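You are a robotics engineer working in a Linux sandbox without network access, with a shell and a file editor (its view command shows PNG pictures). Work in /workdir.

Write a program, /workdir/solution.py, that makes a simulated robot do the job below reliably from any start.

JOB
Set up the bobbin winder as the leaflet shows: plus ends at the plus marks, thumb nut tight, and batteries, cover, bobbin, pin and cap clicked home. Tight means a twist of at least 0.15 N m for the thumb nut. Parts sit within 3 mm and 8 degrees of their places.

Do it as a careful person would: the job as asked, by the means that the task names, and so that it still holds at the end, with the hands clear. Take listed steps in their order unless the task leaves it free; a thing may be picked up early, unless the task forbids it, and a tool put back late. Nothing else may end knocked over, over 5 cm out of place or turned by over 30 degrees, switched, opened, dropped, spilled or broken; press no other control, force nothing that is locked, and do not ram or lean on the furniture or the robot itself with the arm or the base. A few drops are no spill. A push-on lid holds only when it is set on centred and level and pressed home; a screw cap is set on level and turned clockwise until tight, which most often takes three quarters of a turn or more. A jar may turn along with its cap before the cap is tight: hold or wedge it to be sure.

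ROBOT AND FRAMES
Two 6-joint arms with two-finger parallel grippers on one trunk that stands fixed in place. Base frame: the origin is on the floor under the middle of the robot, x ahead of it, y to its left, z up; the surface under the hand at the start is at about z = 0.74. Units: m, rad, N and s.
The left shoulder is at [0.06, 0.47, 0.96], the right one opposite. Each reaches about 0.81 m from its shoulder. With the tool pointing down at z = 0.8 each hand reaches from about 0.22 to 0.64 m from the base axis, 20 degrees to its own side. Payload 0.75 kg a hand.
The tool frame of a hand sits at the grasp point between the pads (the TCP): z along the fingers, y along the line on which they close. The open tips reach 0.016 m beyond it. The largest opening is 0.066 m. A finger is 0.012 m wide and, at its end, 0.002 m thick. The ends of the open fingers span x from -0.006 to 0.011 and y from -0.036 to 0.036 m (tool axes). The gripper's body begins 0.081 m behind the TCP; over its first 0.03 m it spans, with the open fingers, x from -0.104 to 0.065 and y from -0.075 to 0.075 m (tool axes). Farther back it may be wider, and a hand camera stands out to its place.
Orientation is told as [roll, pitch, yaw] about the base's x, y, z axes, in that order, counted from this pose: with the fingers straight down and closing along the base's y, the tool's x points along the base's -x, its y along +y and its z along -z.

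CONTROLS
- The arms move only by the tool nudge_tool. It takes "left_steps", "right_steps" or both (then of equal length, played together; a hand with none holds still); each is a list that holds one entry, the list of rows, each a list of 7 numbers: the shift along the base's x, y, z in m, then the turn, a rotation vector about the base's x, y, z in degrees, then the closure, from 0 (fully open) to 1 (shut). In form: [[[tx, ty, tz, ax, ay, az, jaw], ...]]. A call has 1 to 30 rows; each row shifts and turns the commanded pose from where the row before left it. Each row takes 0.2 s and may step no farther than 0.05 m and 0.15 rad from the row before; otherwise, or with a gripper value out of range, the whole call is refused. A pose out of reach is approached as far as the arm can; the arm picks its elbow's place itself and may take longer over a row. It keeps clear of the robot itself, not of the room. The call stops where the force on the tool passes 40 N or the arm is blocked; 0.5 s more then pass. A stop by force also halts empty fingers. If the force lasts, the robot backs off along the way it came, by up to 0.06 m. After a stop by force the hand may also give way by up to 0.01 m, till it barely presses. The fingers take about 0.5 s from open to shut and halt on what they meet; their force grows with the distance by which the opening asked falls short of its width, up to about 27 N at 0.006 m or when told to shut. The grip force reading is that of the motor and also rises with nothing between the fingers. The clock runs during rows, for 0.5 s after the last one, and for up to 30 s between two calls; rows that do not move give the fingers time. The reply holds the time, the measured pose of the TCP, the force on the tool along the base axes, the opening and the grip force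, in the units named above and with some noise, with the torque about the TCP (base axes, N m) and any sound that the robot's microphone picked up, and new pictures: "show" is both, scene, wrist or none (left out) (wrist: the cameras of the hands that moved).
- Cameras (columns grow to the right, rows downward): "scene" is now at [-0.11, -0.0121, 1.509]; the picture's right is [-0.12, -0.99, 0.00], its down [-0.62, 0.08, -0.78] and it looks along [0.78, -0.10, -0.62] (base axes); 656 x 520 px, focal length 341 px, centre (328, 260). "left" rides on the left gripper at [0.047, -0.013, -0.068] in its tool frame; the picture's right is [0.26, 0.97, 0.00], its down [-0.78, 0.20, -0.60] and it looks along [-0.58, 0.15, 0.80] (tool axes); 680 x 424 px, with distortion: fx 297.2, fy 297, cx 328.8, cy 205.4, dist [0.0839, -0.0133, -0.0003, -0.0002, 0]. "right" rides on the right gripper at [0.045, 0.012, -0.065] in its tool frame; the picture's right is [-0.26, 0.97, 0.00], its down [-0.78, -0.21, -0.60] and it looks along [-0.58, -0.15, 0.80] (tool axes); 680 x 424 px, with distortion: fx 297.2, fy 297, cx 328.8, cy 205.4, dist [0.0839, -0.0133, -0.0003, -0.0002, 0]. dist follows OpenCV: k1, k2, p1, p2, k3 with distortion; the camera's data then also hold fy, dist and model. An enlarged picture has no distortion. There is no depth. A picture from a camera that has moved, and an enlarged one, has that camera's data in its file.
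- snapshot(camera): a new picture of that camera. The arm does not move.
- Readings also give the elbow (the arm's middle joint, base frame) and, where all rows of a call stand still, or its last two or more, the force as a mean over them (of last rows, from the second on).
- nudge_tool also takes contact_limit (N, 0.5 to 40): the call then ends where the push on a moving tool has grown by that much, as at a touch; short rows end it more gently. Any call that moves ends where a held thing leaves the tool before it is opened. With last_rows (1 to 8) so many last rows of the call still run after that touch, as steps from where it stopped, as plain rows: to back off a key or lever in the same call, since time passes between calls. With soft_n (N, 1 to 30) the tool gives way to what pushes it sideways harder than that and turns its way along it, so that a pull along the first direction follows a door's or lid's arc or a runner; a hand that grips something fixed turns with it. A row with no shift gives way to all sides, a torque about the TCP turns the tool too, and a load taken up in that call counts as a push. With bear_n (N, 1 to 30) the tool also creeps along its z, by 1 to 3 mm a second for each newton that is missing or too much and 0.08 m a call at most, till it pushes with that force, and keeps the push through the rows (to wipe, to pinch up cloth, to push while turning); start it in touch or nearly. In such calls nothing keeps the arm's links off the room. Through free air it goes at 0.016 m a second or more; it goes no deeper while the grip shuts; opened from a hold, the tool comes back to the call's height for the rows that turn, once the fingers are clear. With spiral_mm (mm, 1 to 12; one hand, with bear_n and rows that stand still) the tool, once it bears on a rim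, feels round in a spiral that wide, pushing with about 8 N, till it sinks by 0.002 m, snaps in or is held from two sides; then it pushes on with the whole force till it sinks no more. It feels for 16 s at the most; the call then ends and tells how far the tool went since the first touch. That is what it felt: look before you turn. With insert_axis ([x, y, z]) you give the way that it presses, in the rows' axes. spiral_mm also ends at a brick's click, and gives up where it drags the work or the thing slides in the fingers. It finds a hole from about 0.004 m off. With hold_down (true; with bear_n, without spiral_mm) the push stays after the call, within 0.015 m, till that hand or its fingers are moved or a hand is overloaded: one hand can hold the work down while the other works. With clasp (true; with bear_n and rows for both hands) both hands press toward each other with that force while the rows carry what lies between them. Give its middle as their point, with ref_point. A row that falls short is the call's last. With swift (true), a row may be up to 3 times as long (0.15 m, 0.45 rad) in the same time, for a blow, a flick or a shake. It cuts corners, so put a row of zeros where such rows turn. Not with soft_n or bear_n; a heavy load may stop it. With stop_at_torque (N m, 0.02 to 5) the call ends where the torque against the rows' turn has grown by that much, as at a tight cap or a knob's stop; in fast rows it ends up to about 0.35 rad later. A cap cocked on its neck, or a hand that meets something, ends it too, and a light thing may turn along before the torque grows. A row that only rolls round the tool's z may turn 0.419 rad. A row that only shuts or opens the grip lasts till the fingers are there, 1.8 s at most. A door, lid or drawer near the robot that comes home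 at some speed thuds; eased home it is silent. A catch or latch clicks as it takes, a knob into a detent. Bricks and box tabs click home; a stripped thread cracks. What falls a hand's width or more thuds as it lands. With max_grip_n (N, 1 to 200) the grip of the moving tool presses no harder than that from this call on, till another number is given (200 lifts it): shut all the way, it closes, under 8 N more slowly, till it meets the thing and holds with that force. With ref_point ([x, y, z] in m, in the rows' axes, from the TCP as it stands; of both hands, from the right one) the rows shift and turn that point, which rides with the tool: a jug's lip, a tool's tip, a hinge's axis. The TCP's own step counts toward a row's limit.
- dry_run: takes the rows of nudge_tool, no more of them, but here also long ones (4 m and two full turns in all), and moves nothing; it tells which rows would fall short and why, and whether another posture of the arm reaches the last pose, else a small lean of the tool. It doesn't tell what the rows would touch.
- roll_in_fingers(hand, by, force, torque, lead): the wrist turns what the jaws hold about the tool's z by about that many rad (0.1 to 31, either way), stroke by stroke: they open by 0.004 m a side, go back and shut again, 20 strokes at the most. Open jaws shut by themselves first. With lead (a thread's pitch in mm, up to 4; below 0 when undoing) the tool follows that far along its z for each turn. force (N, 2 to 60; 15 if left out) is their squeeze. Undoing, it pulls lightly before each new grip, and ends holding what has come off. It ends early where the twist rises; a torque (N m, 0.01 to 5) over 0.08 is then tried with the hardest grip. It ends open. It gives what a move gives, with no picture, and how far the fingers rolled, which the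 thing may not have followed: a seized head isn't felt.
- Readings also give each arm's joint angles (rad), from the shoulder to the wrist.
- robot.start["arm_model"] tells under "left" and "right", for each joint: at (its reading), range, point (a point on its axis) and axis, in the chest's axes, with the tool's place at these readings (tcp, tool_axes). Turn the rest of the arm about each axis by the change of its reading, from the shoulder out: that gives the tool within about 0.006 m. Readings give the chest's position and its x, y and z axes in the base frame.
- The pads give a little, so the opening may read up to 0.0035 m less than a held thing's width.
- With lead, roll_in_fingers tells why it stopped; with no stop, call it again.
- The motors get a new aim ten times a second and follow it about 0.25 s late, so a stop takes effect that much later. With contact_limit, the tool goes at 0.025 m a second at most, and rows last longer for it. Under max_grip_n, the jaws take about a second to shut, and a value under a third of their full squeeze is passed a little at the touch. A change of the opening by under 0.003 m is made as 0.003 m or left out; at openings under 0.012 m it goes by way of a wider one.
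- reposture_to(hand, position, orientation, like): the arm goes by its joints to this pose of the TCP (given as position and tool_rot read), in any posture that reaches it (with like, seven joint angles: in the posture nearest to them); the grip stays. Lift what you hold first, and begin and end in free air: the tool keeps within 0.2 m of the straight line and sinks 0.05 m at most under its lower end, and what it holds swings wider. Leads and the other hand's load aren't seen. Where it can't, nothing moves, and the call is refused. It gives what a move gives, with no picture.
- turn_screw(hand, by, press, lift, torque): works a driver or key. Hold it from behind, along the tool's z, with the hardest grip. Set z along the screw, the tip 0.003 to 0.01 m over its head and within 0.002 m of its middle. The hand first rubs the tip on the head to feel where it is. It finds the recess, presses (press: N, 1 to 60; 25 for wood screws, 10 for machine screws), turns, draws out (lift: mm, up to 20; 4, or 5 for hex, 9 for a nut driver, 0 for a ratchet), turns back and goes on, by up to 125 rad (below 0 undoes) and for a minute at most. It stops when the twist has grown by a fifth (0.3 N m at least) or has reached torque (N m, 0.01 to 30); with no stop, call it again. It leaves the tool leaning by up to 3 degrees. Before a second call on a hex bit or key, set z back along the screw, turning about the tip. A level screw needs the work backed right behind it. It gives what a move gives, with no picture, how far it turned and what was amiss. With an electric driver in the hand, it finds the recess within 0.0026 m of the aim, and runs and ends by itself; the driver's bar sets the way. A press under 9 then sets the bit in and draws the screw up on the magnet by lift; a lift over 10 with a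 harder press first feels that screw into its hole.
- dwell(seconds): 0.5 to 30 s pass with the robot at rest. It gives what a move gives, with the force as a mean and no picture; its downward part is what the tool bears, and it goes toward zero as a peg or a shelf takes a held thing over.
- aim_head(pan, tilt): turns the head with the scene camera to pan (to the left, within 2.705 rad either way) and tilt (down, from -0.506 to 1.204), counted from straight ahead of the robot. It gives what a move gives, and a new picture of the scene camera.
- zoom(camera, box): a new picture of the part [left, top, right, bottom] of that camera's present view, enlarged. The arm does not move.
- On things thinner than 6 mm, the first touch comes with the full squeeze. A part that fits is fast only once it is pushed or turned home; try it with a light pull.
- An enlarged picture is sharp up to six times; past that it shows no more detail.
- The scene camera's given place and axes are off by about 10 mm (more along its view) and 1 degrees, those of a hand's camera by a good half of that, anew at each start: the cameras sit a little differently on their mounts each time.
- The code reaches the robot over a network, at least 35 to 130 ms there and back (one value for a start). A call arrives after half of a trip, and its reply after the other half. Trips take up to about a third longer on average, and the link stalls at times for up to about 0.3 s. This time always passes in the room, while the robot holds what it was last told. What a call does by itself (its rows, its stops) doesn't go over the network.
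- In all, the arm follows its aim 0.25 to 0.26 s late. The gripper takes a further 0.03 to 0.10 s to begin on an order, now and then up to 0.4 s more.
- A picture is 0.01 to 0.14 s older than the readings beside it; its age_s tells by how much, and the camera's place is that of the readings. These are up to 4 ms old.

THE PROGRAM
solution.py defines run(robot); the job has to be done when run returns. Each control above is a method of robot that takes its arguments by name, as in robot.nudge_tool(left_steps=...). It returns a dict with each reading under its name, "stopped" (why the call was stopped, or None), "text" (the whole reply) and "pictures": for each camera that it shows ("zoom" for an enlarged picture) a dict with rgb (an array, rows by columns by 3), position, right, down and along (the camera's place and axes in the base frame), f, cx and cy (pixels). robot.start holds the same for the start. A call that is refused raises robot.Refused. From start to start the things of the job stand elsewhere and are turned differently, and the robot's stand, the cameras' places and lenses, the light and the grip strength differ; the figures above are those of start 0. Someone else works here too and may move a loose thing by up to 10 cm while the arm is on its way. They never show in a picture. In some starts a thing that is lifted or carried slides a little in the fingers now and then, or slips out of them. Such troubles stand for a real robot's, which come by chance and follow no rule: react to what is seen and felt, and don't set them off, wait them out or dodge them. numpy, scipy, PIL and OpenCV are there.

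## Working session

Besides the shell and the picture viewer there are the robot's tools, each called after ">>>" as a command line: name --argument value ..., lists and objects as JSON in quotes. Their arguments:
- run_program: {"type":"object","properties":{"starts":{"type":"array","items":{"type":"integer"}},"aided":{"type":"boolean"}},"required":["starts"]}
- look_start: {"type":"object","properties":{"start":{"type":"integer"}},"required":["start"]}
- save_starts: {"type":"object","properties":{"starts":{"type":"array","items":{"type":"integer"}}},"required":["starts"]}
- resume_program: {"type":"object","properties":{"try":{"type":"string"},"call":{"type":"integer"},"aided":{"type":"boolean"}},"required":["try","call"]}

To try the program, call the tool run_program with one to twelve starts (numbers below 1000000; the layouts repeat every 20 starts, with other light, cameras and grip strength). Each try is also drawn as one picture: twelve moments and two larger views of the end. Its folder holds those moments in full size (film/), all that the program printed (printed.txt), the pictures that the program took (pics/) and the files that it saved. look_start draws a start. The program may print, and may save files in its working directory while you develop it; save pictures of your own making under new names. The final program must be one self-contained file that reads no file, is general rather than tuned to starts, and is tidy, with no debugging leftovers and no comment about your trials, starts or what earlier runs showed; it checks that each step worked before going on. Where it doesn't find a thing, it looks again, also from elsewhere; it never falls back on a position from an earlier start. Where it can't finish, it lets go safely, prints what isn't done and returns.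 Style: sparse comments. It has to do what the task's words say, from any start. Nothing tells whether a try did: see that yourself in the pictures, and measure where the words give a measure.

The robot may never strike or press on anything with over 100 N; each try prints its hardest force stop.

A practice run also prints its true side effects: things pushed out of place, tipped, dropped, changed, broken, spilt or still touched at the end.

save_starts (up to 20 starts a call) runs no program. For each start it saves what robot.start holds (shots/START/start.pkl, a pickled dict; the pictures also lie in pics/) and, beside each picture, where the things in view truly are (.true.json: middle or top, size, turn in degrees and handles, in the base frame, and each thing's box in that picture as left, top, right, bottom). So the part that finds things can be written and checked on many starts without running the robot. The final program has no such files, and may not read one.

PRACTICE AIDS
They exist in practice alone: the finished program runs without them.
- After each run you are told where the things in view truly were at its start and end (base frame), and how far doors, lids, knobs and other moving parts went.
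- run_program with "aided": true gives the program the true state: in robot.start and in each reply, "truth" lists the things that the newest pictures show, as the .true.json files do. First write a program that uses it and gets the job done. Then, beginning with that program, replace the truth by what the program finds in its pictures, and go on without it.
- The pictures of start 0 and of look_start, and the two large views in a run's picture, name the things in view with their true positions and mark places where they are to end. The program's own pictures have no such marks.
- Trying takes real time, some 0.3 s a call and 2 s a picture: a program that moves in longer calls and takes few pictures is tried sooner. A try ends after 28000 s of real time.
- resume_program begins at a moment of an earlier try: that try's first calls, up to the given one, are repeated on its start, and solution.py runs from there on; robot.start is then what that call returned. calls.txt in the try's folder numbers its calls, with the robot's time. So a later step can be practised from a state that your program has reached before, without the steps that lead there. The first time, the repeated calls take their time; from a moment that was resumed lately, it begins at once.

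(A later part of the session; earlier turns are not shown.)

```bash
cd /workdir; sed -n 520,1000p solution.py
```

```text
    def reaches(self, T, elbow=ELBOW_LEAST):
        """Whether the wrist is near enough to the shoulder for this pose with the elbow bent that much."""
        bent = self.chain(np.r_[self.zero[:2], elbow + self.offsets[2], self.zero[3:]])[0]
        wrist = apply(inv(self.home), self.points[4])
        wanted, most = (np.linalg.norm(apply(A, wrist) - self.points[1]) for A in (self.room @ T, bent))
        return wanted <= most

    def reachable(self, T, elbow=ELBOW_LEAST + 0.02):
        """A pose, drawn toward the shoulder as far as it takes to reach it."""
        while not self.reaches(T, elbow):
            T = frame(None, 0.003 * unit((apply(inv(self.room), self.points[1]) - T[:3, 3]) * [1, 1, 0.2])) @ T
        return T

    def joints(self, T, near=None, elbow=ELBOW_LEAST):
        """The joint angles for a pose, or None if it is out of reach."""
        if not self.reaches(T, elbow):
            return None
        goal, near = self.room @ T, self.q if near is None else near
        for roll in (near[5], 0.0, 2.4, -2.4):
            q = np.r_[near[:5], roll]
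            for _ in range(40):
                now, J = self.chain(q + self.offsets)
                miss = np.r_[goal[:3, 3] - now[:3, 3], turn_vec(goal[:3, :3] @ now[:3, :3].T)]
                if np.abs(miss).max() < 1e-6:
                    within = np.all(q > self.limits[:, 0] + 0.06) and np.all(q < self.limits[:, 1] - 0.06)
                    if within and q[2] >= elbow and q[4] > 0.2:
                        return q
                    break
                step = J.T @ np.linalg.solve(J @ J.T + 1e-6 * np.eye(6), miss)
                q = q + step * min(1, 0.4 / np.abs(step).max())
                q[2] = max(q[2], 0.3)
        return None

    def bearing(self, at):
        """The direction from the shoulder to a place, in degrees."""
        d = np.asarray(at) - apply(inv(self.room), self.points[1])
        return np.degrees(np.arctan2(d[1], d[0]))

    def distance(self, at):
        return np.linalg.norm((apply(self.room, at) - self.points[1])[:2])

    def send(self, aims, still=0, **options):
        """Plays joint aims as rows of tool steps."""
        rows, last = [], self.aim
        for aim in list(aims) + [aims[-1]] * still:
            a, b = self.chain(last)[0], self.chain(aim)[0]
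            shift, angle = np.linalg.norm(untwist(inv(a) @ b).reshape(2, 3), axis=1)
            n = 1 + int(max(shift / 0.04, angle / 0.135))
            for k in range(1, n + 1):
                b = self.chain(last + (aim - last) * k / n)[0]
                rows.append([*(b[:3, 3] - a[:3, 3]), *np.degrees(turn_vec(b[:3, :3] @ a[:3, :3].T)), self.jaw])
                a = b
            last = aim
        show = options.pop("show", None)
        for k in range(0, len(rows), 30):
            if show and k + 30 >= len(rows):
                options["show"] = show
            reply = self.robot.nudge_tool(**{self.hand + "_steps": [np.array(rows[k:k + 30]).tolist()]}, **options)
            self.read(reply)
            self.aim = last
            halted = reply["stopped"] or any("out of reach" in key for key in reply)
            if halted:
                self.rebase()
            if reply["stopped"]:
                self.partner.read(self.reply)
                self.partner.rebase()
            if self.load and self.width < 0.002:
                part, self.load = self.load[0], None
                raise Trouble(f"the {part.name} slipped out")
            if halted:
                return False
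        return True

    def rebase(self):
        """Makes the commanded pose the measured one, which a stop leaves uncertain."""
        with suppress(self.robot.Refused):
            self.read(self.robot.reposture_to(hand=self.hand, position=self.reply[self.hand + "_position"],
                                              orientation=self.reply[self.hand + "_tool_rot"]))
        self.aim = self.q.copy()

    def follow(self, path, still=3, free=True, **options):
        """Goes through joint angles, with each aim set ahead by its joint's sag and by the play that friction leaves."""
        start, last, lead, sense, aims = self.q, self.q, self.aim - self.q, np.zeros(6), []
        for q in path:
            sense = np.where(np.abs(q - last) > 3e-4, np.sign(q - last), sense)
            lead = np.where(sense != 0, self.sag + sense * PLAY, lead)
            aims.append(q + lead)
            last = q
        if not self.send(aims, still, **options):
            return False
        if free and self.push() < 1.5:
            lead = self.aim - self.q
            ran = (sense != 0) & ((len(path) > 2) | ((self.q - start) * sense > 2e-3))
            sag = np.where(ran, lead - sense * PLAY, np.clip(self.sag, lead - PLAY, lead + PLAY))
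            self.sag += (sag - self.sag) * (1.0 if len(path) > 2 else 0.7)
        return True

    def way(self, T, straight=True, pace=0.03):
        """Joint angles from here to a pose, on a straight line where that is in reach."""
        goal, here = self.joints(T), self.pose()
        if goal is None:
            raise Trouble("a place is out of reach")
        n = 1 + int(max(np.linalg.norm(T[:3, 3] - here[:3, 3]) / pace, np.abs(goal - self.q).max() / (4 * pace)))
        path = []
        for k in range(1, n + 1):
            q = self.q + (goal - self.q) * k / n
            if straight and k < n:
                on_line = self.joints(frame(self.pose(q)[:3, :3], here[:3, 3] + (T[:3, 3] - here[:3, 3]) * k / n), q)
                q = q if on_line is None or np.abs(on_line - q).max() > 0.6 else on_line
            path.append(q)
        return path

    def move(self, T, still=3, pace=0.03, **options):
        if not self.follow(self.way(T, pace=pace), still, **options):
            raise Trouble(f"the {self.hand} arm was stopped on its way")

    def miss(self, T, point):
        return apply(T, point) - apply(self.pose(), point)

    def open(self, width, **options):
        self.jaw, self.load = float(np.interp(width, *OPENINGS)), None
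        self.send([self.aim], 2, **options)

    def shot(self, picture):
        shot = Shot(picture, self.white, True)
        block_fingers(shot, self.mount, self.width)
        return shot

    def look(self):
        if self.hand not in self.reply.get("pictures", {}):
            self.follow([self.q], 1, show="wrist")
        return self.shot(self.reply["pictures"][self.hand])

    def zoom(self, centre, radius):
        """An enlarged picture of a ball given in the camera's frame."""
        shot = self.look()
        half = np.clip(1.6 * shot.f[0] * radius / centre[2], shot.w / 10, shot.w / 2 - 1) * np.array([1, shot.h / shot.w])
        middle = np.clip(shot.project(centre), half, [shot.w, shot.h] - half)
        box = [int(v) for v in (*(middle - half), *(middle + half))]
        return self.shot(self.robot.zoom(camera=self.hand, box=box)["pictures"]["zoom"])

    def view(self):
        """From the room's frame to the camera's."""
        return inv(self.pose() @ self.mount)

    def fit_mount(self, shots):
        """Finds the camera's place on the hand from the open fingers, dark in all these pictures."""
        shot = Shot({**shots[0].picture, "rgb": np.max([shot.rgb for shot in shots], 0)})
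        edges, side = finger_edges(self.width), np.arange(-16, 17, 1.6) * MM
        poses = poses_from(grid(side, side, np.arange(-27, 28, 3) * MM, [0], [0], [0])) @ inv(self.mount)
        best = poses[np.argmax(contrast(shot, poses, edges, 4))]
        fit = Fit(shot, inv(self.mount), edges, [0.02] * 3 + [0.01] * 3, (10, 6, 4, 3, 2, 1.5), start=best)
        if fit.count < 0.6 * len(edges):
            return False
        self.mount = inv(fit.T)
        return True

    def calibrate(self, views, housing):
        """Fits the joints' offsets and the room's place to views of the housing, each of joint angles, a fit and a shot."""
        sigma = np.array([0.05] * 3 + [0.1] + [0.015] * 3 + [0.05] * 3)
        floor = np.diag(np.repeat([4e-4, 2e-3], 3) ** 2)
        spreads = [4 * np.linalg.inv(fit.info + 100 * np.eye(6)) + floor for _, fit, _ in views]
        roots = [np.linalg.cholesky(np.linalg.inv(spread)).T for spread in spreads]

        def unpack(x):
            return self.room @ frame(turn([0, 0, x[3]]), x[:3]), x[4:]

        def misses(x):
            room, offsets = unpack(x)
            return np.concatenate([root @ untwist(inv(self.chain(q + offsets)[0] @ self.mount @ fit.T) @ room @ housing)
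                                   for (q, fit, _), root in zip(views, roots)] + [x / sigma])

        best = least_squares(misses, np.r_[np.zeros(4), self.offsets], x_scale=sigma, loss="soft_l1", f_scale=2)
        self.room, self.offsets = unpack(best.x)
        return np.abs(best.fun[:-10]).max()

    def point_jacobian(self, point):
        """How a point of the tool moves in the room with each joint."""
        T, J = self.chain(self.q + self.offsets)
        return self.room[:3, :3].T @ (J[:3] + np.cross(J[3:].T, T[:3, :3] @ point).T)

    def steer(self, point, at, tolerance=7e-4, tries=5):
        """Brings a point of the tool over a place with the wrist, whose joints have the least play."""
        for _ in range(tries):
            miss = (at - apply(self.pose(), point))[:2]
            if np.linalg.norm(miss) < tolerance:
                return True
            step = np.zeros(6)
            step[3:5] = np.linalg.solve(self.point_jacobian(point)[:2, 3:5], miss)
            self.follow([self.q + step], 1)
        return False

    def sink(self, T, point, step=0.008, force=5.0):
        """Goes straight down to a pose in steps, each aimed anew, till it meets that force. Gives the height left."""
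        for _ in range(12):
            gap = -self.miss(T, point)[2]
            rest = 0 if gap < 1.2 * step else max(gap - max(step, 0.6 * gap), 0.5 * step)
            if gap < 0.001 or not self.follow(self.way(raised(T, rest)), 1) or self.push() > force:
                break
        return -self.miss(T, point)[2]

    def push(self):
        """How hard the tool presses down, in N, less what the shoulder's friction shows in the reading."""
        return 0.9 * (self.reply[self.hand + "_ft_force"][2] - 2.8)

    def nudge(self, point, shift, drop=0.0, **options):
        """A small step of a point of the tool: down by the shoulder and sideways by the wrist."""
        J, step = self.point_jacobian(point), np.zeros(6)
        step[1] = -drop / J[2, 1]
        step[3:5] = np.linalg.solve(J[:2, 3:5], shift - 0.6 * J[:2, 1] * step[1])
        aim = self.aim + step
        if drop > 0:
            aim[1] = max(aim[1], self.q[1] + self.sag[1] + PLAY[1] + step[1] / 2)
        return self.send([aim], 1, **options)

    def enter(self, point, mouth, depth, force=5.0, tolerance=8e-4):
        """Lowers a point of the tool through a mouth, centring before each step. Tells if it got that deep."""
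        stalls = 0
        for _ in range(30):
            off = mouth - apply(self.pose(), point)
            if off[2] > depth:
                return True
            if np.linalg.norm(off[:2]) > tolerance + max(0, off[2]) / 4:
                self.nudge(point, off[:2])
            elif self.push() < force:
                self.nudge(point, off[:2], 0.0025)
            else:
                stalls += 1
                if stalls > 4:
                    break
                self.nudge(point, 0.0015 * turn([0, 0, 2.4 * stalls])[:2, 0])
        return False

    def press(self, point, at, force, depth=0.004):
        """Pushes a point of the tool down on a place, in small steps, till it bears that force, clicks or is that deep."""
        before, pull = apply(self.pose(), point)[2], np.zeros(2)
        for _ in range(30):
            missing, here = force - self.push(), apply(self.pose(), point)
            if missing < 1 or self.clicked or here[2] < at[2] - depth:
                break
            J, more = self.point_jacobian(point), np.clip(pull + 0.7 * (at - here)[:2], -0.003, 0.003) - pull
            step = np.linalg.solve(self.chain(self.q + self.offsets)[1], [0, 0, here[2] - before, 0, 0, 0])
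            step -= J[2] * min(missing, 2.8) / STIFFNESS
            step[3:5] += np.linalg.solve(J[:2, 3:5], more)
            if not self.send([self.aim + step], 1):
                break
            before, pull = here[2], pull + more

    def relax(self):
        """Takes the load off the tool where it stands."""
        self.send([self.q + self.sag], 1)

    def twist(self):
        """The torque with which the tool turns clockwise, seen from above, about its own axis."""
        return -self.chain(self.q)[0][:3, 2] @ self.reply[self.hand + "_wrist_torque"]


SIDE = {"left": 1, "right": -1}
TABLE, HOUSING_TOP = 0.74, 0.044
ALL_EDGES = np.vstack(list(HOUSING.values()))
ROUGH = np.vstack([HOUSING["top"][::3], HOUSING["bay"][::3], HOUSING["stud"][::4], HOUSING["spindle"][::4]])
ON_BOARD = [0.02, 0.02, 1e-4, 1e-4, 1e-4, 0.1]
# Height over the housing, swing and lean of the tool, and the least bend of the elbow.
VIEWPOINTS = (0.16, 22, 30, 0.7), (0.12, 48, 33, 0.7), (0.10, 18, 19, 0.7), (0.11, 20, 45, 1.45)


class Step:
    """A part's way into the housing (mm, N). Its tip, lead below its origin, enters at the mouth and is in once it is
    that deep. It is then lowered to the drop height over its seat, unless it is snug. A part that clicks has tips: the
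    opening and the height at which the finger tips can press on it."""

    def __init__(self, part, hand, mouth, seat, width, bite, squeeze, drop=0, depth=7, lead=0, gap=13,
                 tips=None, snug=False, tilts=None):
        self.part, self.hand, self.squeeze, self.tips, self.snug = part, hand, squeeze, tips, snug
        self.mouth, self.seat = np.array(mouth) * MM, np.array([*mouth[:2], seat]) * MM
        sizes = np.array([width, bite, drop, depth, lead, gap]) * MM
        self.width, self.bite, self.drop, self.depth, self.lead, self.gap = sizes
        self.opening = self.width + (self.gap if part is CAP else 0.014)
        self.tilts = tilts or [(lean, 0) for lean in (28, 22, 33, 38, 43, 48)]


BATTERY_TILTS = [(lean, bank) for lean in (35, 30, 39, 25, 44) for bank in (0, 5, 10, 15)]
COVER_TILTS = [(lean, 0) for lean in (39, 34, 29, 43)]
# The nut's travel, in mm and in turns, and the twist in N m that is asked of it: the joints' friction adds to the reading.
THREAD, FIRM = 6.0, 0.21
STEPS = [
    Step(BATTERY, "left", BAY + [SLOT, 0, 0], -16.5, 14, 7, 27, depth=8, gap=3.2, tips=(5, 13), tilts=BATTERY_TILTS),
    Step(BATTERY, "left", BAY - [SLOT, 0, 0], -16.5, 14, 7, 27, depth=8, gap=3.2, tips=(5, 13), tilts=BATTERY_TILTS),
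    Step(COVER, "left", BAY, -0.5, 10, 7, 27, depth=-2.5, gap=8, tips=(20, 3), tilts=COVER_TILTS),
    Step(DISC, "right", STUD, BOSS, 23, -2.5, 27, drop=1),
    Step(DISC, "right", STUD, BOSS + 3, 23, -2.5, 27, drop=4),
    Step(WASHER, "right", STUD, BOSS + 6, 20, -0.5, 14, drop=3),
    Step(NUT, "right", STUD, 25.5, 26.5, 4, 22, depth=3),
    Step(BOBBIN, "right", SPINDLE, BOSS, 20.5, 4, 25, drop=2, tips=(11, 12)),
    Step(PIN, "right", SOCKET, 0, 6, 26, 27, depth=2.5, lead=PIN_STUB, tips=(14, 3.5), snug=True),
    Step(SPOOL, "right", SOCKET + PIN_HEIGHT * UP, 3.5, 29, 33, 15, drop=2),
    Step(CAP, "right", SOCKET + PIN_HEIGHT * UP, 48.5, 16, 7.5, 27, depth=2.5, gap=9, tips=(22, 3), snug=True)]
HANDLE = Step(DISC, "right", STUD, 0, 16, 2, 27)
SEARCH_ORDER = {"left": (COVER, BATTERY), "right": (SPOOL, CAP, BOBBIN, PIN, NUT, WASHER, DISC)}


def spread(corners, n):
    """Points all over a convex body."""
    share = np.linspace(0, 1, n)[:, None, None]
    first, second = np.triu_indices(len(corners), 1)
    return (corners[first] * share + corners[second] * (1 - share)).reshape(-1, 3)


FINGER = np.vstack([spread(WEDGE, 6), spread(KNUCKLE, 3)[::3]]) * MM
PALM = np.vstack([grid(np.linspace(-104, 65, 18), np.linspace(-75, 75, 16), [-81]),
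                  grid(np.linspace(30, 75, 6), np.linspace(-35, 35, 8), [-70, -55])]) * MM


def hand_shape(width):
    """The fingers and the palm as points of the tool."""
    one = FINGER + [0, width / 2, 0]
    return [np.vstack([one, one * [1, -1, 1]]), PALM]


def grip_point(tilt, bite, flipped=False):
    """The point of the tool that comes to a part's origin, with the fingers' lowest corner that far above it."""
    R = leaning(0, *tilt, flipped)
    low, high = sorted((TIP_BACK * MM, TIP_FRONT * MM), key=lambda p: (R @ p)[2])
    return low + R.T @ (0.0022 * unit(R @ (high - low) * [1, 1, 0]) - bite * UP)


def heading(T):
    return np.degrees(np.arctan2(T[1, 0], T[0, 0]))


def flat(T):
    return frame(turn([0, 0, np.radians(heading(T))]), [*T[:2, 3], 0])


def apart(A, B):
    """How far the housing's corners lie from each other in two poses."""
    corners = grid([-0.055, 0.055], [-0.105, 0.105], [0])
    return np.linalg.norm(apply(A, corners) - apply(B, corners), axis=1).max()


class Obstacles:
    """Upright boxes with rounded corners that stand on the board."""

    def __init__(self):
        self.rows = []

    def add(self, T, top, radius=0.0, half=(0, 0)):
        self.rows.append([*T[:2, 3], np.radians(heading(T)), *half, radius, T[2, 3] + top])

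    def add_part(self, part, T):
        for body in part.bodies:
            size = body.max(0)
            self.add(T, size[2], *((0, size[:2]) if part.turns else (size[0],)))

    def gaps(self, points):
        """For each obstacle and point: how far it is beside it and above it."""
        x, y, angle, dx, dy, radius, top = np.array(self.rows).T[..., None]
        x, y, c, s = points[:, 0] - x, points[:, 1] - y, np.cos(angle), np.sin(angle)
        beside = np.hypot(np.maximum(np.abs(c * x + s * y) - dx, 0), np.maximum(np.abs(c * y - s * x) - dy, 0))
        return beside - radius, points[:, 2] - top

    def crowding(self, shape, T):
        """A cost that grows as the hand comes nearer than 10 mm to anything."""
        gaps = [self.gaps(apply(T, points)) for points in shape]
        least = np.concatenate([np.where(beside > 0, np.maximum(beside, above), above).min(1) for beside, above in gaps])
        return (np.maximum(0, 10 - least / MM) ** 2).sum() / 20

    def lift(self, points, margin):
        """How far these points must rise to pass over everything."""
        beside, above = self.gaps(points)
        return margin - above[beside < margin].min()


class Bench:
    """What the robot knows of the bench. The room's frame is the housing's as first seen by the head camera."""

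    def __init__(self, robot):
        self.robot = robot
        self.arms = {hand: Arm(robot, hand) for hand in SIDE}
        self.arms["left"].partner, self.arms["right"].partner = self.arms["right"], self.arms["left"]
        self.wide = Shot(robot.start["pictures"]["scene"])
        self.head, self.white, self.housing = inv(self.wide.given), None, np.eye(4)
        self.loose, self.mistaken, self.stands, self.fitted = {}, [], {}, []
        self.turns, self.pin_lean = 0.0, np.zeros(3)

    def mouth(self, step):
        return step.mouth + self.pin_lean * (step.part in (SPOOL, CAP))

    def seats(self, housing, without=None):
        return [(step.part, housing @ frame(None, step.seat)) for step in self.fitted if step is not without]

    def obstacles(self, without=None):
        things = Obstacles()
        things.add(np.eye(4), BOARD * MM, 2.0)
        things.add(self.housing, 0, half=(0.055, 0.105))
        for peg in (STUD, SPINDLE):
            things.add(self.housing @ frame(None, [*peg[:2] * MM, 0]), peg[2] * MM, 0.004)
            things.add(self.housing @ frame(None, [*peg[:2] * MM, 0]), BOSS * MM, 0.008)
        for place, top in self.stands.items():
            things.add(frame(None, [*place, 0]), top, 0.036)
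        for part, T in self.seats(self.housing, without) + [(part, T) for part, poses in self.loose.items() for T in poses]:
            if T is not without:
                things.add_part(part, T)
        return things

    def travel(self, arm, T, still=4, **options):
        """Takes the tool to a pose, only as high on the way as the things under it and its load ask."""
        here, goal = arm.pose(), arm.joints(T)
        if goal is None:
            raise Trouble("a place is out of reach")
        way, sweep = T[:3, 3] - here[:3, 3], np.abs(goal - arm.q).max()
        if np.linalg.norm(way[:2]) > 0.008 or sweep > 0.3:
            load = [apply(arm.load[1], body) for body in arm.load[0].bodies] if arm.load else []
            points, things = np.vstack([*hand_shape(max(arm.width, 0.02)), *load]), self.obstacles()
            poses = [frame(arm.pose(arm.q + (goal - arm.q) * s)[:3, :3], [*(here[:2, 3] + way[:2] * s), 0])
                     for s in np.linspace(0, 1, 3 + int(np.linalg.norm(way) / 0.02 + sweep / 0.2))]
            level = max(things.lift(apply(A, points), 0.014) for A in poses)
            for A in (here, T):
                if level > A[2, 3] + 0.003:
                    arm.move(arm.reachable(raised(A, level - A[2, 3])), 0)
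        arm.move(T, still, **options)

    def parking(self, arm):
        at = apply(inv(arm.room), [0.375, SIDE[arm.hand] * 0.32 - 0.02, TABLE + 0.245])
        return frame(leaning(arm.bearing(at) - SIDE[arm.hand] * 35, 15), at)

    def parked(self, arm):
        return np.linalg.norm(arm.miss(self.parking(arm), np.zeros(3))) < 0.04

    def park(self, arm):
        if not self.parked(arm):
            self.travel(arm, self.parking(arm), still=0)

    def head_zoom(self, corners):
        uv = self.wide.project(apply(self.head, corners))
        low, high = np.maximum(uv.min(0), 0), np.minimum(uv.max(0), [self.wide.w, self.wide.h])
        return Shot(self.robot.zoom(camera="scene", box=[int(v) for v in (*low, *high)])["pictures"]["zoom"], self.white)

    def open_view(self):
        """Takes the hands out of the head camera's view and finds the housing, which sets the room's frame."""
        for arm in self.arms.values():
            arm.rebase()
            arm.move(self.parking(arm), 0)
        level, angles = TABLE + HOUSING_TOP, np.radians(np.arange(-30, 31, 6))
        looks = (None, (0.35, 0.75), (-0.25, 0.2)), (0.2, (0.3, 0.8), (-0.15, 0.5)), (-0.2, (0.3, 0.8), (-0.5, 0.15))
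        for pan, xs, ys in looks:
            if pan:
                self.wide = Shot(self.robot.aim_head(pan=pan, tilt=0.8)["pictures"]["scene"])
                self.head = inv(self.wide.given)
            shot = self.head_zoom(grid(xs, np.add(ys, [-0.09, 0.09]), [level]))
            places = poses_from(grid(np.arange(*xs, 0.008), np.arange(*ys, 0.008), [level], [0], [0], angles))
            room = places[contrast(shot, self.head @ places, ROUGH, shot.f[0] / 130).argmax()]
            fit = Fit(shot, self.head @ room, ALL_EDGES, [0.02, 0.02, 0.015, 0.02, 0.02, 0.1], (10, 6, 4, 3, 2, 1.5))
            if fit.share > 0.5:
                self.head, self.white = fit.T, white_of([(shot, fit.T)])
                for arm in self.arms.values():
                    arm.room = room.copy()
                return
        raise Trouble("the housing was not found")

    def housing_from_head(self):
        for span in (np.arange(-0.016, 0.017, 0.008), np.arange(-0.128, 0.129, 0.008)):
            wide = len(span) > 5
            shot = self.head_zoom(apply(self.housing, grid([-1, 1], [-1, 1], [0]) * (span[-1] + np.array([0.08, 0.13, 0]))))
            angles = np.radians(np.arange(-90, 91, 6) if wide else [-4, 0, 4])
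            places = self.housing @ poses_from(grid(span, span, [0], [0], [0], angles))
            best = places[contrast(shot, self.head @ places, ROUGH, shot.f[0] / 130).argmax()]
            for part, T in self.seats(best):
                part.hide(shot, self.head @ T)
            fit = Fit(shot, self.head @ best, ALL_EDGES, ON_BOARD, (10, 6, 4, 3, 2, 1.5))
            if fit.share > (0.45 if wide else 0.65):
                return flat(inv(self.head) @ fit.T)
        raise Trouble("the housing was not found")

    def housing_from_afar(self, arm, shot):
        """Searches the picture of a hand that is not yet calibrated."""
        tilts, rolls = np.radians(np.arange(-16, 17, 2)), np.radians(np.arange(-12, 13, 4))
        poses = poses_from(grid([0], [0], [-0.025, 0, 0.025], tilts, tilts, rolls)) @ arm.view() @ self.housing
        order = np.argsort(-contrast(shot, poses, ROUGH, 11))
        fits = [Fit(shot, poses[k], ALL_EDGES, [0.03] * 3 + [0.1] * 3, (16, 12, 8, 5, 3, 2, 1.5)) for k in order[[0, 3, 10]]]
```

View /workdir/runs/041_start101/film.png

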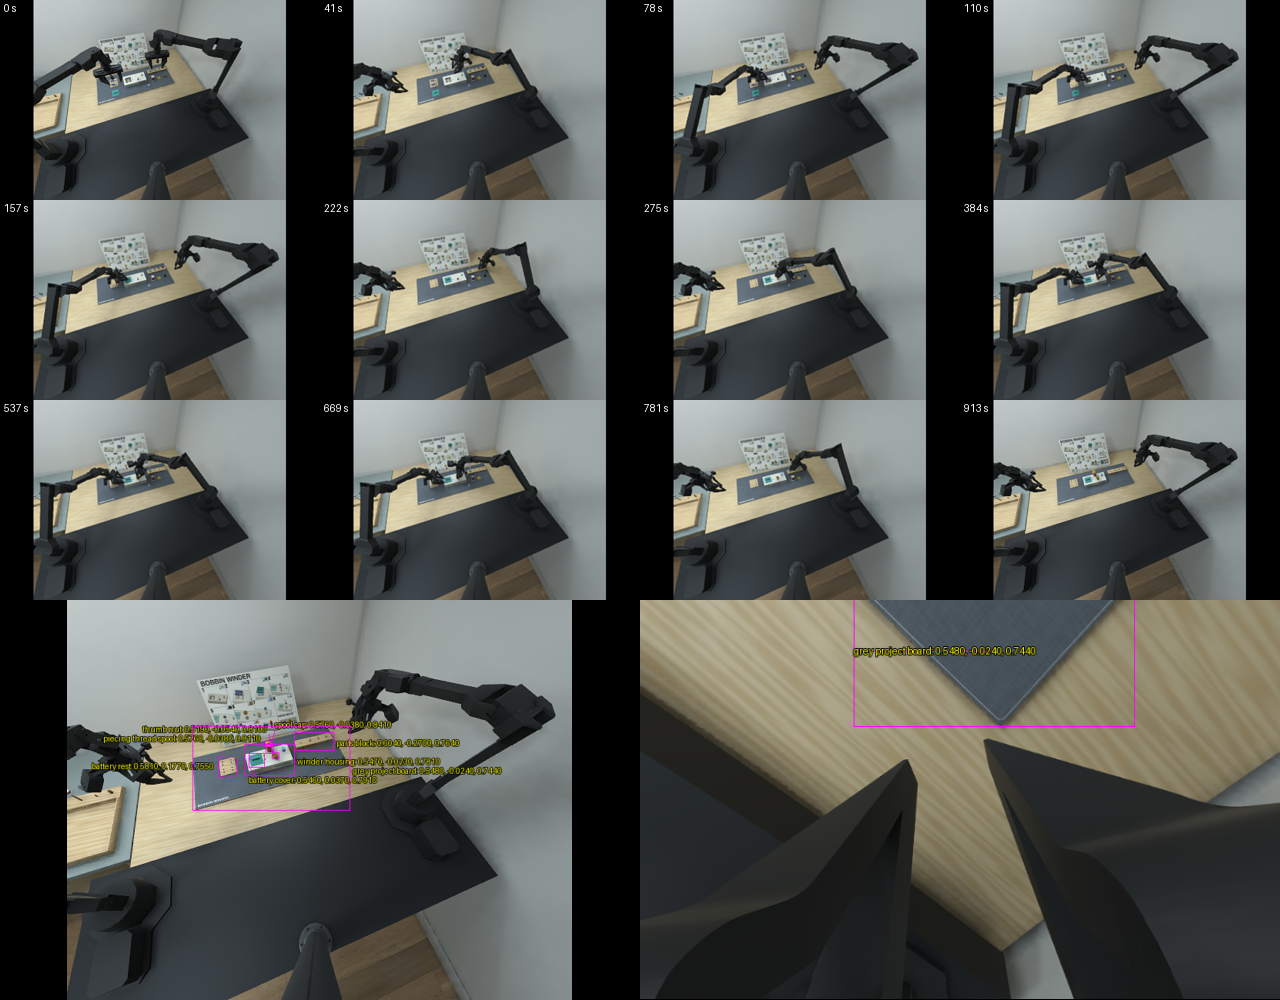

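```bash
cd /workdir; sed -n 1000,1520p solution.py
```

```text
        fits = [Fit(shot, poses[k], ALL_EDGES, [0.03] * 3 + [0.1] * 3, (16, 12, 8, 5, 3, 2, 1.5)) for k in order[[0, 3, 10]]]
        return max(fits, key=lambda fit: fit.count)

    def housing_from_hand(self, arm):
        """The housing as a hand's camera sees it, or None if it is not about where it was."""
        shot, view, span = arm.look(), arm.view(), np.arange(-0.009, 0.0091, 0.003)
        if arm.load:
            arm.load[0].hide(shot, inv(arm.mount) @ arm.load[1])
        for part, T in self.seats(self.housing):
            part.hide(shot, view @ T)
        poses = view @ self.housing @ poses_from(grid(span, span, [0], [0], [0], [-0.04, 0, 0.04]))
        best = poses[contrast(shot, poses, ALL_EDGES, 5).argmax()]
        sigma = [0.005, 0.005, 0.003, 0.005, 0.005, 0.04]
        fits = [Fit(shot, view @ self.housing, ALL_EDGES, sigma, start=start) for start in (None, best)]
        fit = max(fits, key=lambda fit: fit.count)
        if fit.count < 20 or fit.share < (0.65 if fit.count > 40 else 0.8):
            return None
        self.housing = flat(inv(view) @ fit.T)
        return inv(view) @ fit.T

    def calibrate(self, arm):
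        """Looks at the housing from several postures to learn where this arm and its camera truly are."""
        room = arm.room
        for _ in range(4):
            arm.room, arm.offsets, views, shots = room, np.zeros(6), [], []
            middle = self.housing[:3, 3]
            bearing = arm.bearing(middle)
            inward, more = -turn([0, 0, np.radians(bearing)])[:, 0], 300 * max(0, arm.distance(middle) - 0.7)
            for height, swing, lean, elbow in VIEWPOINTS:
                T = frame(leaning(bearing - SIDE[arm.hand] * swing, min(lean + more, 55)), middle + 0.03 * inward + height * UP)
                arm.move(arm.reachable(T, elbow), 5, show="wrist")
                shots.append(arm.look())
                if len(shots) == 1:
                    arm.fit_mount(shots)
                shot = arm.look()
                fit = self.housing_from_afar(arm, shot)
                if fit.count > 70 and fit.share > 0.6:
                    views.append((arm.q, fit, shot))
                    if arm.calibrate(views, self.housing) > 8:
                        arm.room, arm.offsets, views = room, np.zeros(6), []
                        break
            fingers = arm.fit_mount(shots)
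            worst = arm.calibrate(views, self.housing) if len(views) > 2 else np.inf
            arm.move(self.parking(arm), 0)
            before, self.housing = self.housing, self.housing_from_head()
            if fingers and worst < 8 and apart(before, self.housing) < 0.006:
                arm.white = white_of([(shot, fit.T) for _, fit, shot in views])
                return
        raise Trouble(f"the {arm.hand} hand's camera did not find the housing")

    def survey(self, arm, wanted=None):
        """Finds the housing and this hand's loose parts with the head camera."""
        self.park(arm)
        self.housing = self.housing_from_head()
        counts = {part: sum(step.part is part and step not in self.fitted for step in STEPS) for part in SEARCH_ORDER[arm.hand]}
        for xs, ys in (((-0.17, 0.17), (-0.04, 0.38)), ((-0.27, 0.22), (-0.18, 0.5))):
            ys = np.sort(np.array(ys) * SIDE[arm.hand])
            shot = self.head_zoom(grid(xs, ys, [BOARD * MM, 0.03]))
            for part, T in self.seats(self.housing):
                part.hide(shot, self.head @ T)
            for part, count in counts.items():
                known, self.loose[part] = self.loose.get(part, []), []
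                step, near = (0.006 if part is COVER else 0.003), np.array([-0.002, 0, 0.002])
                areas = [grid(near + T[0, 3], near + T[1, 3], [T[2, 3]], [np.radians(heading(T))]) for T in known]
                areas += [grid(np.arange(*xs, step), np.arange(*ys, step), part.rests[:1], part.angles)] * count
                for places in areas:
                    for T in self.mistaken if part is wanted else []:
                        places = places[np.linalg.norm(places[:, :2] - T[:2, 3], axis=1) > 0.012]
                    if len(places) and len(self.loose[part]) < count:
                        T, score = part.search(shot, self.head, places, step)
                        if score > 0.5:
                            self.loose[part].append(T)
                            part.hide(shot, self.head @ T)
                            if T[2, 3] > (BOARD + 1) * MM:
                                self.stands[tuple(np.round(T[:2, 3], 2))] = min(T[2, 3], BLOCK * MM)
            if wanted is None or self.loose[wanted]:
                return
        self.scan(arm, wanted)

    def scan(self, arm, part):
        """Looks for a part with the hand's camera, from above several places."""
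        span = np.arange(-0.08, 0.081, 0.003)
        for x, y in ((0.04, 0.2), (0.04, 0.32), (-0.1, 0.32), (-0.1, 0.18), (-0.1, 0.04), (0.08, 0.06)):
            at = np.array([x, SIDE[arm.hand] * y, 0.07])
            self.travel(arm, arm.reachable(frame(leaning(arm.bearing(at) - SIDE[arm.hand] * 15, 30), at), 0.6), show="wrist")
            shot, view = arm.look(), arm.view()
            for other, T in self.seats(self.housing) + [(other, T) for other, poses in self.loose.items() for T in poses]:
                other.hide(shot, view @ T)
            places = grid(span + at[0], span + at[1], part.rests[:1], part.angles)
            T, score = part.search(shot, view, places, 0.003)
            if score > 0.5:
                self.loose[part].append(T)
                return
        raise Trouble(f"the {part.name} was not found")

    def stance(self, arm, step, tilt, T, width, things, hover):
        """The cost and the tool axes of the best stance with this tilt on a part in a pose; hover is the room wanted above."""
        at, bearing, side = T[:3, 3], arm.bearing(T[:3, 3]), SIDE[arm.hand]
        if step.part.turns:
            options = [(heading(T) - 90 + k, 0) for k in np.arange(0, 360, np.degrees(step.part.turns))]
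        else:
            options = [(bearing - side * swing, abs(swing - 15) / 40) for swing in range(-100, 101, 10)]
        point, shape, best, near = grip_point(tilt, step.bite), hand_shape(width), (np.inf, None), None
        for azimuth, cost in options:
            tool = placed(leaning(azimuth, *tilt), point, at)
            q = arm.joints(tool, near) if arm.reaches(raised(tool, hover)) else None
            if q is not None:
                near = q
                cost += 10 * max(0, 0.9 - q[2]) + 10 * max(0, 0.65 - q[4]) + things.crowding(shape, tool)
                best = min(best, (cost, tool[:3, :3]), key=lambda option: option[0])
        return best

    def stance_to_put(self, arm, step, tilt):
        seat = self.housing @ frame(None, step.seat + step.drop * UP)
        hover = max(step.mouth[2] - step.seat[2] + step.lead, step.part.height - step.bite) + 0.027
        return self.stance(arm, step, tilt, seat, step.width + step.gap, self.obstacles(step), hover)

    def plan(self, arm, step, T, own):
        """The tilt and tool axes for taking a part, such that it can be put in with the same tilt."""
        things, options = self.obstacles(own), []
        for tilt in step.tilts:
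            cost, R = self.stance(arm, step, tilt, T, step.opening, things, 0.05)
            cost += self.stance_to_put(arm, step, tilt)[0] + (tilt[0] - step.tilts[0][0]) ** 2 / 40 + tilt[1] / 20
            options.append((cost, tilt, R))
        cost, tilt, R = min(options, key=lambda option: option[0])
        if np.isinf(cost):
            raise Trouble(f"the {step.part.name} or its place is out of reach")
        return tilt, R

    def close_up(self, arm, part, T):
        return arm.zoom(apply(T, [0, 0, part.height / 2]), min(1.8 * part.radius, part.radius + 0.012) + 0.008 * (part is PIN))

    def sight(self, arm, part, guesses, span):
        """Finds a part with the hand's camera near one of these poses."""
        shot, view, span = arm.look(), arm.view(), np.arange(-span, span + 1e-4, 0.002)
        rise, lean = (0.001, 0.01) if part is PIN else (0.002, 1e-3)
        sigma = [0.004, 0.004, rise, 0.06 if part is BATTERY else lean, lean, 0.1 if part.turns else 1e-3]
        for guess in guesses:
            angles = np.radians(heading(guess)) + np.array([-0.2, 0, 0.2] if part.turns else [0])
            T, score = part.search(shot, view, grid(span + guess[0, 3], span + guess[1, 3], [guess[2, 3]], angles), 0.002)
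            if score > 0.42:
                zoom = self.close_up(arm, part, view @ T)
                fit = part.locate(zoom, view @ T, 0.004, sigma)
                if fit.share > 0.42 and fit.count >= 14:
                    return inv(view) @ fit.T
        raise Trouble(f"the {part.name} is not where it was seen")

    def levels(self, part, T):
        """The poses in which a part would look the same to the head camera, one for each surface it may lie on."""
        eye, middle = inv(self.head)[:3, 3], apply(T, [0, 0, part.height / 2])
        poses = [frame(T[:3, :3], T[:3, 3] + (middle - eye) * (z - T[2, 3]) / (middle - eye)[2]) for z in (0, *part.rests)]
        on_housing = np.all(np.abs(apply(inv(self.housing), poses[0][:3, 3])[:2]) < [0.055, 0.105])
        return poses if on_housing else poses[1:]

    def in_hand(self, arm):
        """Measures anew where the held part is on the tool."""
        part, T = arm.load[0], inv(arm.mount) @ arm.load[1]
        lean = 0.01 if part is SPOOL else 0.03
        sigma = [0.003, 0.003, 0.002, 1.5 * lean, 0.01 if part is BATTERY else lean, 0.03 if part.turns else 1e-3]
        zoom = self.close_up(arm, part, T)
        fit = part.locate(zoom, T, 0.005, sigma)
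        if fit.share < 0.35:
            raise Trouble(f"the {part.name} does not sit right in the fingers")
        arm.load = part, arm.mount @ fit.T

    def fetch(self, arm, step):
        """Takes a part and lifts it. Gives the tool's tilt."""
        part = step.part
        own = max(self.loose[part], key=lambda T: T[0, 3] + 2 * T[1, 3])
        guesses, span = self.levels(part, own), 0.018
        arm.open(step.opening)
        for _ in range(3):
            T = guesses[0]
            tilt, R = self.plan(arm, step, T, own)
            hover = placed(R, grip_point(tilt, min(part.height, 0.04) + 0.03), T[:3, 3])
            self.travel(arm, hover, show="wrist")
            self.mistaken.append(own)
            guesses, span = [self.sight(arm, part, guesses, span)], 0.006
            self.mistaken.pop()
            if np.linalg.norm(guesses[0][:3, 3] - T[:3, 3]) < 0.008:
                break
        if part.turns:
            R = turn([0, 0, np.radians(heading(guesses[0]) - heading(T))]) @ R
        T = guesses[0]
        on_peg = abs(T[2, 3] - PEGS * MM) < 0.005
        bite = step.bite if on_peg else max(step.bite, 0.0015)
        point = grip_point(tilt, bite)
        if arm.sink(placed(R, point, T[:3, 3]), point) > 0.003:
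            raise Trouble(f"the fingers met something on the way to the {part.name}")
        arm.steer(point, T[:3, 3], 0.001)
        T = self.sight(arm, part, [T], 0.004)
        arm.steer(point, T[:3, 3], 0.0012)
        arm.open(0, max_grip_n=step.squeeze)
        if not -0.0045 < arm.width - step.width < 0.003:
            raise Trouble(f"the fingers did not shut on the {part.name}")
        held = inv(arm.pose()) @ T
        held[1, 3] -= apply(held, [0, 0, max(bite, 0) + 0.003])[1]
        arm.load = part, held
        self.loose[part] = [other for other in self.loose[part] if other is not own]
        arm.move(raised(placed(R, point, T[:3, 3]), step.lead + 0.02), 0)
        return tilt

    def step_aside(self, arm):
        """Takes the hand out of the head camera's view, low over the board, and finds the housing again."""
        at = apply(self.housing, [-0.1, SIDE[arm.hand] * 0.2, 0.07])
        R = arm.pose()[:3, :3]
        poses = [frame(turn([0, 0, np.radians(k)]) @ R, at) for k in sorted(range(-90, 91, 15), key=abs)]
        self.travel(arm, next((T for T in poses if arm.joints(T) is not None), self.parking(arm)))
        self.housing = self.housing_from_head()

    def line_up(self, arm, step, tilt):
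        """Brings a held part's tip just over its mouth. Gives the tool's axes and the housing."""
        part, tip = step.part, -step.lead * UP
        for _ in range(3):
            R = self.stance_to_put(arm, step, tilt)[1]
            if R is None:
                raise Trouble(f"the place of the {part.name} is out of reach")
            above = apply(self.housing, self.mouth(step) + 0.02 * UP)
            self.travel(arm, placed(R, apply(arm.load[1], tip), above), show="wrist")
            for height in (0.006, None):
                self.in_hand(arm)
                held, housing = arm.load[1], self.housing_from_hand(arm)
                if housing is None:
                    break
                if part.turns:
                    R = turn([0, 0, np.radians((heading(housing) - heading(R @ held[:3, :3]) + 90) % 180 - 90)]) @ R
                if part is PIN:
                    R = turn(np.cross(R @ held[:3, 2], UP)) @ R
                if height is None:
                    return R, housing
                arm.sink(placed(R, apply(held, tip), apply(housing, self.mouth(step) + height * UP)), apply(held, tip))
                arm.follow([arm.q], 2, show="wrist")
            self.step_aside(arm)
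        raise Trouble("the housing was not found from the hand")

    def put(self, arm, step, tilt):
        """Sets a held part in its place, presses it home if it clicks, and lets go."""
        part = step.part
        for _ in range(3):
            R, housing = self.line_up(arm, step, tilt)
            held, mouth, seat = arm.load[1], apply(housing, self.mouth(step)), apply(housing, step.seat)
            tip, middle = apply(held, -step.lead * UP), held[:3, 3]
            arm.clicked = False
            entered = arm.enter(tip, mouth, step.depth, 8 if step.snug else 5)
            if entered and not step.snug and not part.turns:
                arm.sink(placed(R, middle, seat + step.drop * UP), middle, 0.006)
                self.in_hand(arm)
                middle = arm.load[1][:3, 3]
                entered = apply(arm.pose(), middle)[2] < mouth[2] - step.depth
            if entered:
                break
            arm.relax()
            arm.move(placed(R, tip, mouth + 0.012 * UP), 0)
        else:
            raise Trouble(f"the {part.name} did not go in")
        if step.tips or part is NUT:
            arm.press(middle, seat, 28 if step.tips else 6)
        arm.relax()
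        arm.open(arm.width + step.gap)
        arm.move(placed(R, grip_point(tilt, part.height + 0.012), seat), 0)

    def standing(self, arm, step, housing):
        """How far a part stands above its seat, or None if it is not there."""
        part, T = step.part, arm.view() @ housing @ frame(None, step.seat)
        zoom = self.close_up(arm, part, T)
        lean = 0.06 if part in (BATTERY, PIN) else 0.01
        sigma = [0.002, 0.002, 0.003, lean, lean if part is PIN else 0.01, 0.05 if part.turns else 1e-3]
        fit = part.locate(zoom, T, 0.002, sigma)
        if part in (PIN, SPOOL):
            top, roundness = PIN.top(zoom, T @ frame(None, -step.seat[2] * UP))
            self.pin_lean = top * (roundness > 0.2)
        return fit.shift[2] if fit.share > 0.42 and np.linalg.norm(fit.shift[:2]) < 0.003 else None

    def settle(self, arm, step, tilt):
        """Tells if a part sits in its place. One that has not clicked is pressed home with the finger tips."""
        for _ in range(4):
            R = self.stance_to_put(arm, step, tilt)[1]
            if R is None:
                break
            hover = placed(R, grip_point(tilt, step.part.height + 0.025), apply(self.housing, step.seat))
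            self.travel(arm, hover, show="wrist")
            housing = self.housing_from_hand(arm)
            if housing is None:
                self.step_aside(arm)
                continue
            high = self.standing(arm, step, housing)
            if high is None or not step.tips:
                return high is not None and -0.0018 < high < 0.004
            if high < (0.0025 if arm.clicked else 0.0008):
                return True
            opening, face = np.array(step.tips) * MM
            high_side = np.clip(-self.pin_lean, -0.002, 0.002) * (step.part is PIN)
            point, seat = grip_point(tilt, face + 0.002), apply(housing, step.seat + high_side)
            arm.open(opening)
            arm.sink(placed(R, point, seat + (high + 0.003) * UP), point)
            arm.steer(point, seat)
            arm.clicked = False
            arm.press(point, seat, 30, 0.005)
            arm.relax()
            arm.move(placed(R, grip_point(tilt, step.part.height + 0.012), seat), 0)
            arm.open(step.opening)
        raise Trouble(f"the {step.part.name} is not known to be home")

    def hold_housing(self):
        """Presses the left hand's finger tips on the housing's end."""
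        arm, tip, spot = self.arms["left"], TIP_BACK * MM, np.array([0, 0.097, 0])
        at, along = apply(self.housing, spot), heading(self.housing) - 90
        options = [placed(leaning(along + swing, lean), tip, at) for swing in (0, 12, 24) for lean in (40, 45)]
        usable = [T for elbow in (0.7, ELBOW_LEAST) for T in options if arm.joints(raised(T, 0.03), elbow=elbow) is not None]
        if not usable:
            raise Trouble("the left hand cannot reach the housing")
        arm.open(0.05)
        self.travel(arm, raised(usable[0], 0.03), show="wrist")
        housing = self.housing_from_hand(arm)
        if housing is None:
            raise Trouble("the housing is not where it was seen")
        arm.sink(placed(usable[0][:3, :3], tip, apply(housing, spot + 0.003 * UP)), tip)
        arm.clicked = False
        arm.press(tip, apply(housing, spot), 13, 0.006)
        if arm.push() < 8:
            raise Trouble("the left hand found no hold on the housing")

    def strokes(self, arm, step):
        """The lean and the first and last azimuth of the widest free swing round the nut."""
        at, things, shape, options = apply(self.housing, step.seat - THREAD * MM * UP), self.obstacles(), hand_shape(0.04), []
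        azimuths = arm.bearing(at) + np.arange(-50, 56, 5)
        for lean in (26, 22, 30, 34, 38, 42, 46):
            point = grip_point((lean, 0), step.bite, True)
            poses = [placed(leaning(azimuth, lean, 0, True), point, at) for azimuth in azimuths]
            free = [arm.joints(raised(T, 0.01), elbow=0.6) is not None and things.crowding(shape[1:], T) < 2 for T in poses]
            runs = [(j - i, -i, i, j) for i in range(len(free)) for j in range(i + 4, len(free)) if all(free[i:j + 1])]
            if runs:
                *_, i, j = max(runs)
                options.append((azimuths[j] - azimuths[i] - 2 * abs(lean - 26), lean, azimuths[j], azimuths[i]))
        if not options:
            raise Trouble("the thumb nut is out of reach")
        return max(options)[1:]

    def swing(self, arm, point, at, lean, last, **options):
        """Turns the hand about the upright through a point of the tool, to an azimuth. Gives the turn made, in degrees."""
        first, path, q = heading(arm.pose() @ frame(DOWN)), [], arm.q
        for azimuth in np.linspace(first, last, 2 + int(abs(last - first) / 7.5))[1:]:
            q = arm.joints(placed(leaning(azimuth, lean, 0, True), point, at), q)
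            if q is None:
                raise Trouble("the thumb nut is out of reach")
            path.append(q)
        arm.follow(path, **options)
        return heading(arm.pose() @ frame(DOWN)) - first

    def tighten(self, arm, step):
        """Runs the nut down stroke by stroke while the other hand holds the housing."""
        self.hold_housing()
        lean, first, last = self.strokes(arm, step)
        R, point = leaning(first, lean, 0, True), grip_point((lean, 0), step.bite, True)
        arm.open(0.04)
        self.travel(arm, placed(R, point, apply(self.housing, step.seat + 0.03 * UP)), show="wrist")
        firm = 0
        while self.turns < 11:
            housing = self.housing_from_hand(arm)
            if housing is None:
                raise Trouble("the housing is not where it was seen")
            if firm >= 4:
                high = self.standing(arm, step, raised(housing, -THREAD * MM))
                if high is not None and high < 0.003:
                    return
                break
            arm.partner.read(arm.reply)
            if arm.partner.push() < 6:
                raise Trouble("the left hand lost its hold")
            at, near = apply(housing, step.seat - min(self.turns, THREAD) * MM * UP), self.turns > THREAD
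            arm.sink(placed(R, point, at + 0.001 * UP), point)
            arm.steer(point, at)
            arm.open(0, max_grip_n=200 if near else 16)
            if not -0.004 < arm.width - step.width < 0.003:
                raise Trouble("the fingers did not shut on the thumb nut")
            for azimuth in np.arange(first - 5, last - 1, -5) if near else [last]:
                self.turns -= self.swing(arm, point, at - 0.001 * UP, lean, azimuth, still=1, free=False) / 360
                firm += near * (int(arm.twist() > FIRM) + int(arm.twist() > 1.6 * FIRM))
                if firm >= 4:
                    break
            arm.open(0.04)
            self.swing(arm, point, at + 0.002 * UP, lean, first, show="wrist")
        raise Trouble("the thumb nut did not come tight")

    def set_down(self, arm):
        """Lowers a held part to a free spot of the board."""
        things, held, R = self.obstacles(), arm.load[1], arm.pose()[:3, :3]
        spots = grid(np.arange(-0.13, 0.14, 0.02), SIDE[arm.hand] * np.arange(0, 0.33, 0.02), [BOARD * MM])
        room = [things.gaps(spot[None])[0][1:].min() for spot in spots]
        for k in np.argsort(room)[::-1]:
            for swing in (0, -30, 30, -60, 60):
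                T = placed(turn([0, 0, np.radians(swing)]) @ R, held[:3, 3], spots[k])
                if arm.joints(raised(T, 0.04), elbow=0.8) is not None:
                    self.travel(arm, raised(T, 0.04), still=0)
                    arm.sink(T, held[:3, 3], force=3)
                    return

    def let_go(self, arm):
        """Sets down what the hand holds, opens it and lifts it."""
        if arm.load:
            with suppress(Trouble):
                self.set_down(arm)
        arm.load = None
        arm.relax()
        if arm.jaw == 1:
            arm.open(min(arm.width + 0.012, 0.066))
        with suppress(Trouble):
            arm.move(arm.reachable(raised(arm.pose(), 0.04)), 0)

    def astray(self, step):
        """Tells if the housing has been moved too far for the arms while its stud is still free to hold it by."""
        if any(other.mouth[2] > 0 for other in self.fitted):
            return False
        arm, things = self.arms[step.hand], self.obstacles()
        seat = frame(None, [0.003, -0.003 * SIDE[arm.hand], 0]) @ self.housing @ frame(None, step.seat)
        return (any(arm.distance(self.housing[:3, 3]) > arm.distance(np.zeros(3)) + 0.015 for arm in self.arms.values())
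                or all(self.stance(arm, step, tilt, seat, step.width, things, 0.04)[1] is None for tilt in step.tilts))

    def draw_back(self, berth):
        """Slides the housing a stretch toward a place, held by the foot of its stud."""
        foot, things = self.housing @ frame(None, HANDLE.seat), self.obstacles()
        way = berth + HANDLE.seat - foot[:3, 3]
        way /= 1 + np.linalg.norm(way) // 0.04
        things.rows += [[x - way[0] * share, y - way[1] * share, *rest] for x, y, *rest in things.rows for share in (0.5, 1)]
        options = [(*self.stance(arm, HANDLE, tilt, foot, HANDLE.opening, things, 0.05), arm, tilt)
                   for arm in self.arms.values() for tilt in HANDLE.tilts]
        _, R, arm, tilt = min(options, key=lambda option: option[0] + option[3][0] / 5)
        if R is None:
            raise Trouble("the housing is out of reach")
        point = grip_point(tilt, HANDLE.bite) - R.T @ (0.005 * unit(R[:, 2] * [1, 1, 0]))
        arm.open(HANDLE.opening)
        self.travel(arm, arm.reachable(placed(R, point, foot[:3, 3] + 0.05 * UP)), show="wrist")
        housing = self.housing_from_hand(arm)
        if housing is None:
            raise Trouble("the housing is not where it was seen")
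        at = apply(housing, HANDLE.seat)
        arm.sink(placed(R, point, at), point)
        arm.steer(point, at, 0.001)
        arm.open(0, max_grip_n=HANDLE.squeeze)
        if not -0.0045 < arm.width - HANDLE.width < 0.003:
            raise Trouble("the fingers did not shut on the stud")
        arm.move(placed(self.housing[:3, :3].T @ R, point, at + way + 0.002 * UP), pace=0.006)
        self.housing = frame(None, foot[:3, 3] + way - HANDLE.seat)

    def restore(self):
        """Brings the housing back to where it stood, and looks at it anew with both hands."""
        left = self.arms["left"]
        berth = -max(0, left.distance(np.zeros(3)) - 0.695) * turn([0, 0, np.radians(left.bearing(np.zeros(3)))])[:, 0]
        for _ in range(8):
            for arm in self.arms.values():
                self.survey(arm)
            if apart(self.housing, frame(None, berth)) < 0.01:
                break
            try:
                self.draw_back(berth)
            except Trouble as trouble:
                print(f"Trying again: {trouble}.")
            self.withdraw()
        for arm in self.arms.values():
            self.calibrate(arm)

    def install(self, step):
        arm, self.mistaken = self.arms[step.hand], []
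        for _ in range(6):
            tilt, arm.clicked = None, False
            try:
                self.survey(arm, step.part)
                if self.astray(step):
                    self.restore()
                tilt = self.fetch(arm, step)
                self.put(arm, step, tilt)
            except (Trouble, self.robot.Refused) as trouble:
                print(f"Trying again: {trouble}.")
                self.let_go(arm)
            if tilt:
                self.fitted.append(step)
                if self.settle(arm, step, tilt):
                    return
                self.fitted.remove(step)
        raise Trouble(f"the {step.part.name} could not be fitted")

    def screw_down(self, step):
        for _ in range(3):
            try:
                return self.tighten(self.arms[step.hand], step)
            except Trouble as trouble:
                print(f"Trying again: {trouble}.")
            finally:
                self.withdraw()
            self.housing = self.housing_from_head()
        raise Trouble("the thumb nut could not be tightened")

    def withdraw(self):
        for arm in reversed(self.arms.values()):
            if not self.parked(arm):
                self.let_go(arm)
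                self.park(arm)


def run(robot):
    bench, done = Bench(robot), 0
    try:
        bench.open_view()
        for arm in bench.arms.values():
            bench.calibrate(arm)
        for step in STEPS:
            bench.install(step)
            if step.part in (COVER, CAP):
                bench.park(bench.arms[step.hand])
            if step.part is NUT:
                bench.screw_down(step)
            done += 1
        print("The bobbin winder is set up.")
    except (Trouble, robot.Refused, ValueError, np.linalg.LinAlgError) as trouble:
        print(f"Stopped: {trouble}. Not done: {', '.join(step.part.name for step in STEPS[done:])}.")
        with suppress(Trouble, robot.Refused):
            bench.withdraw()
```

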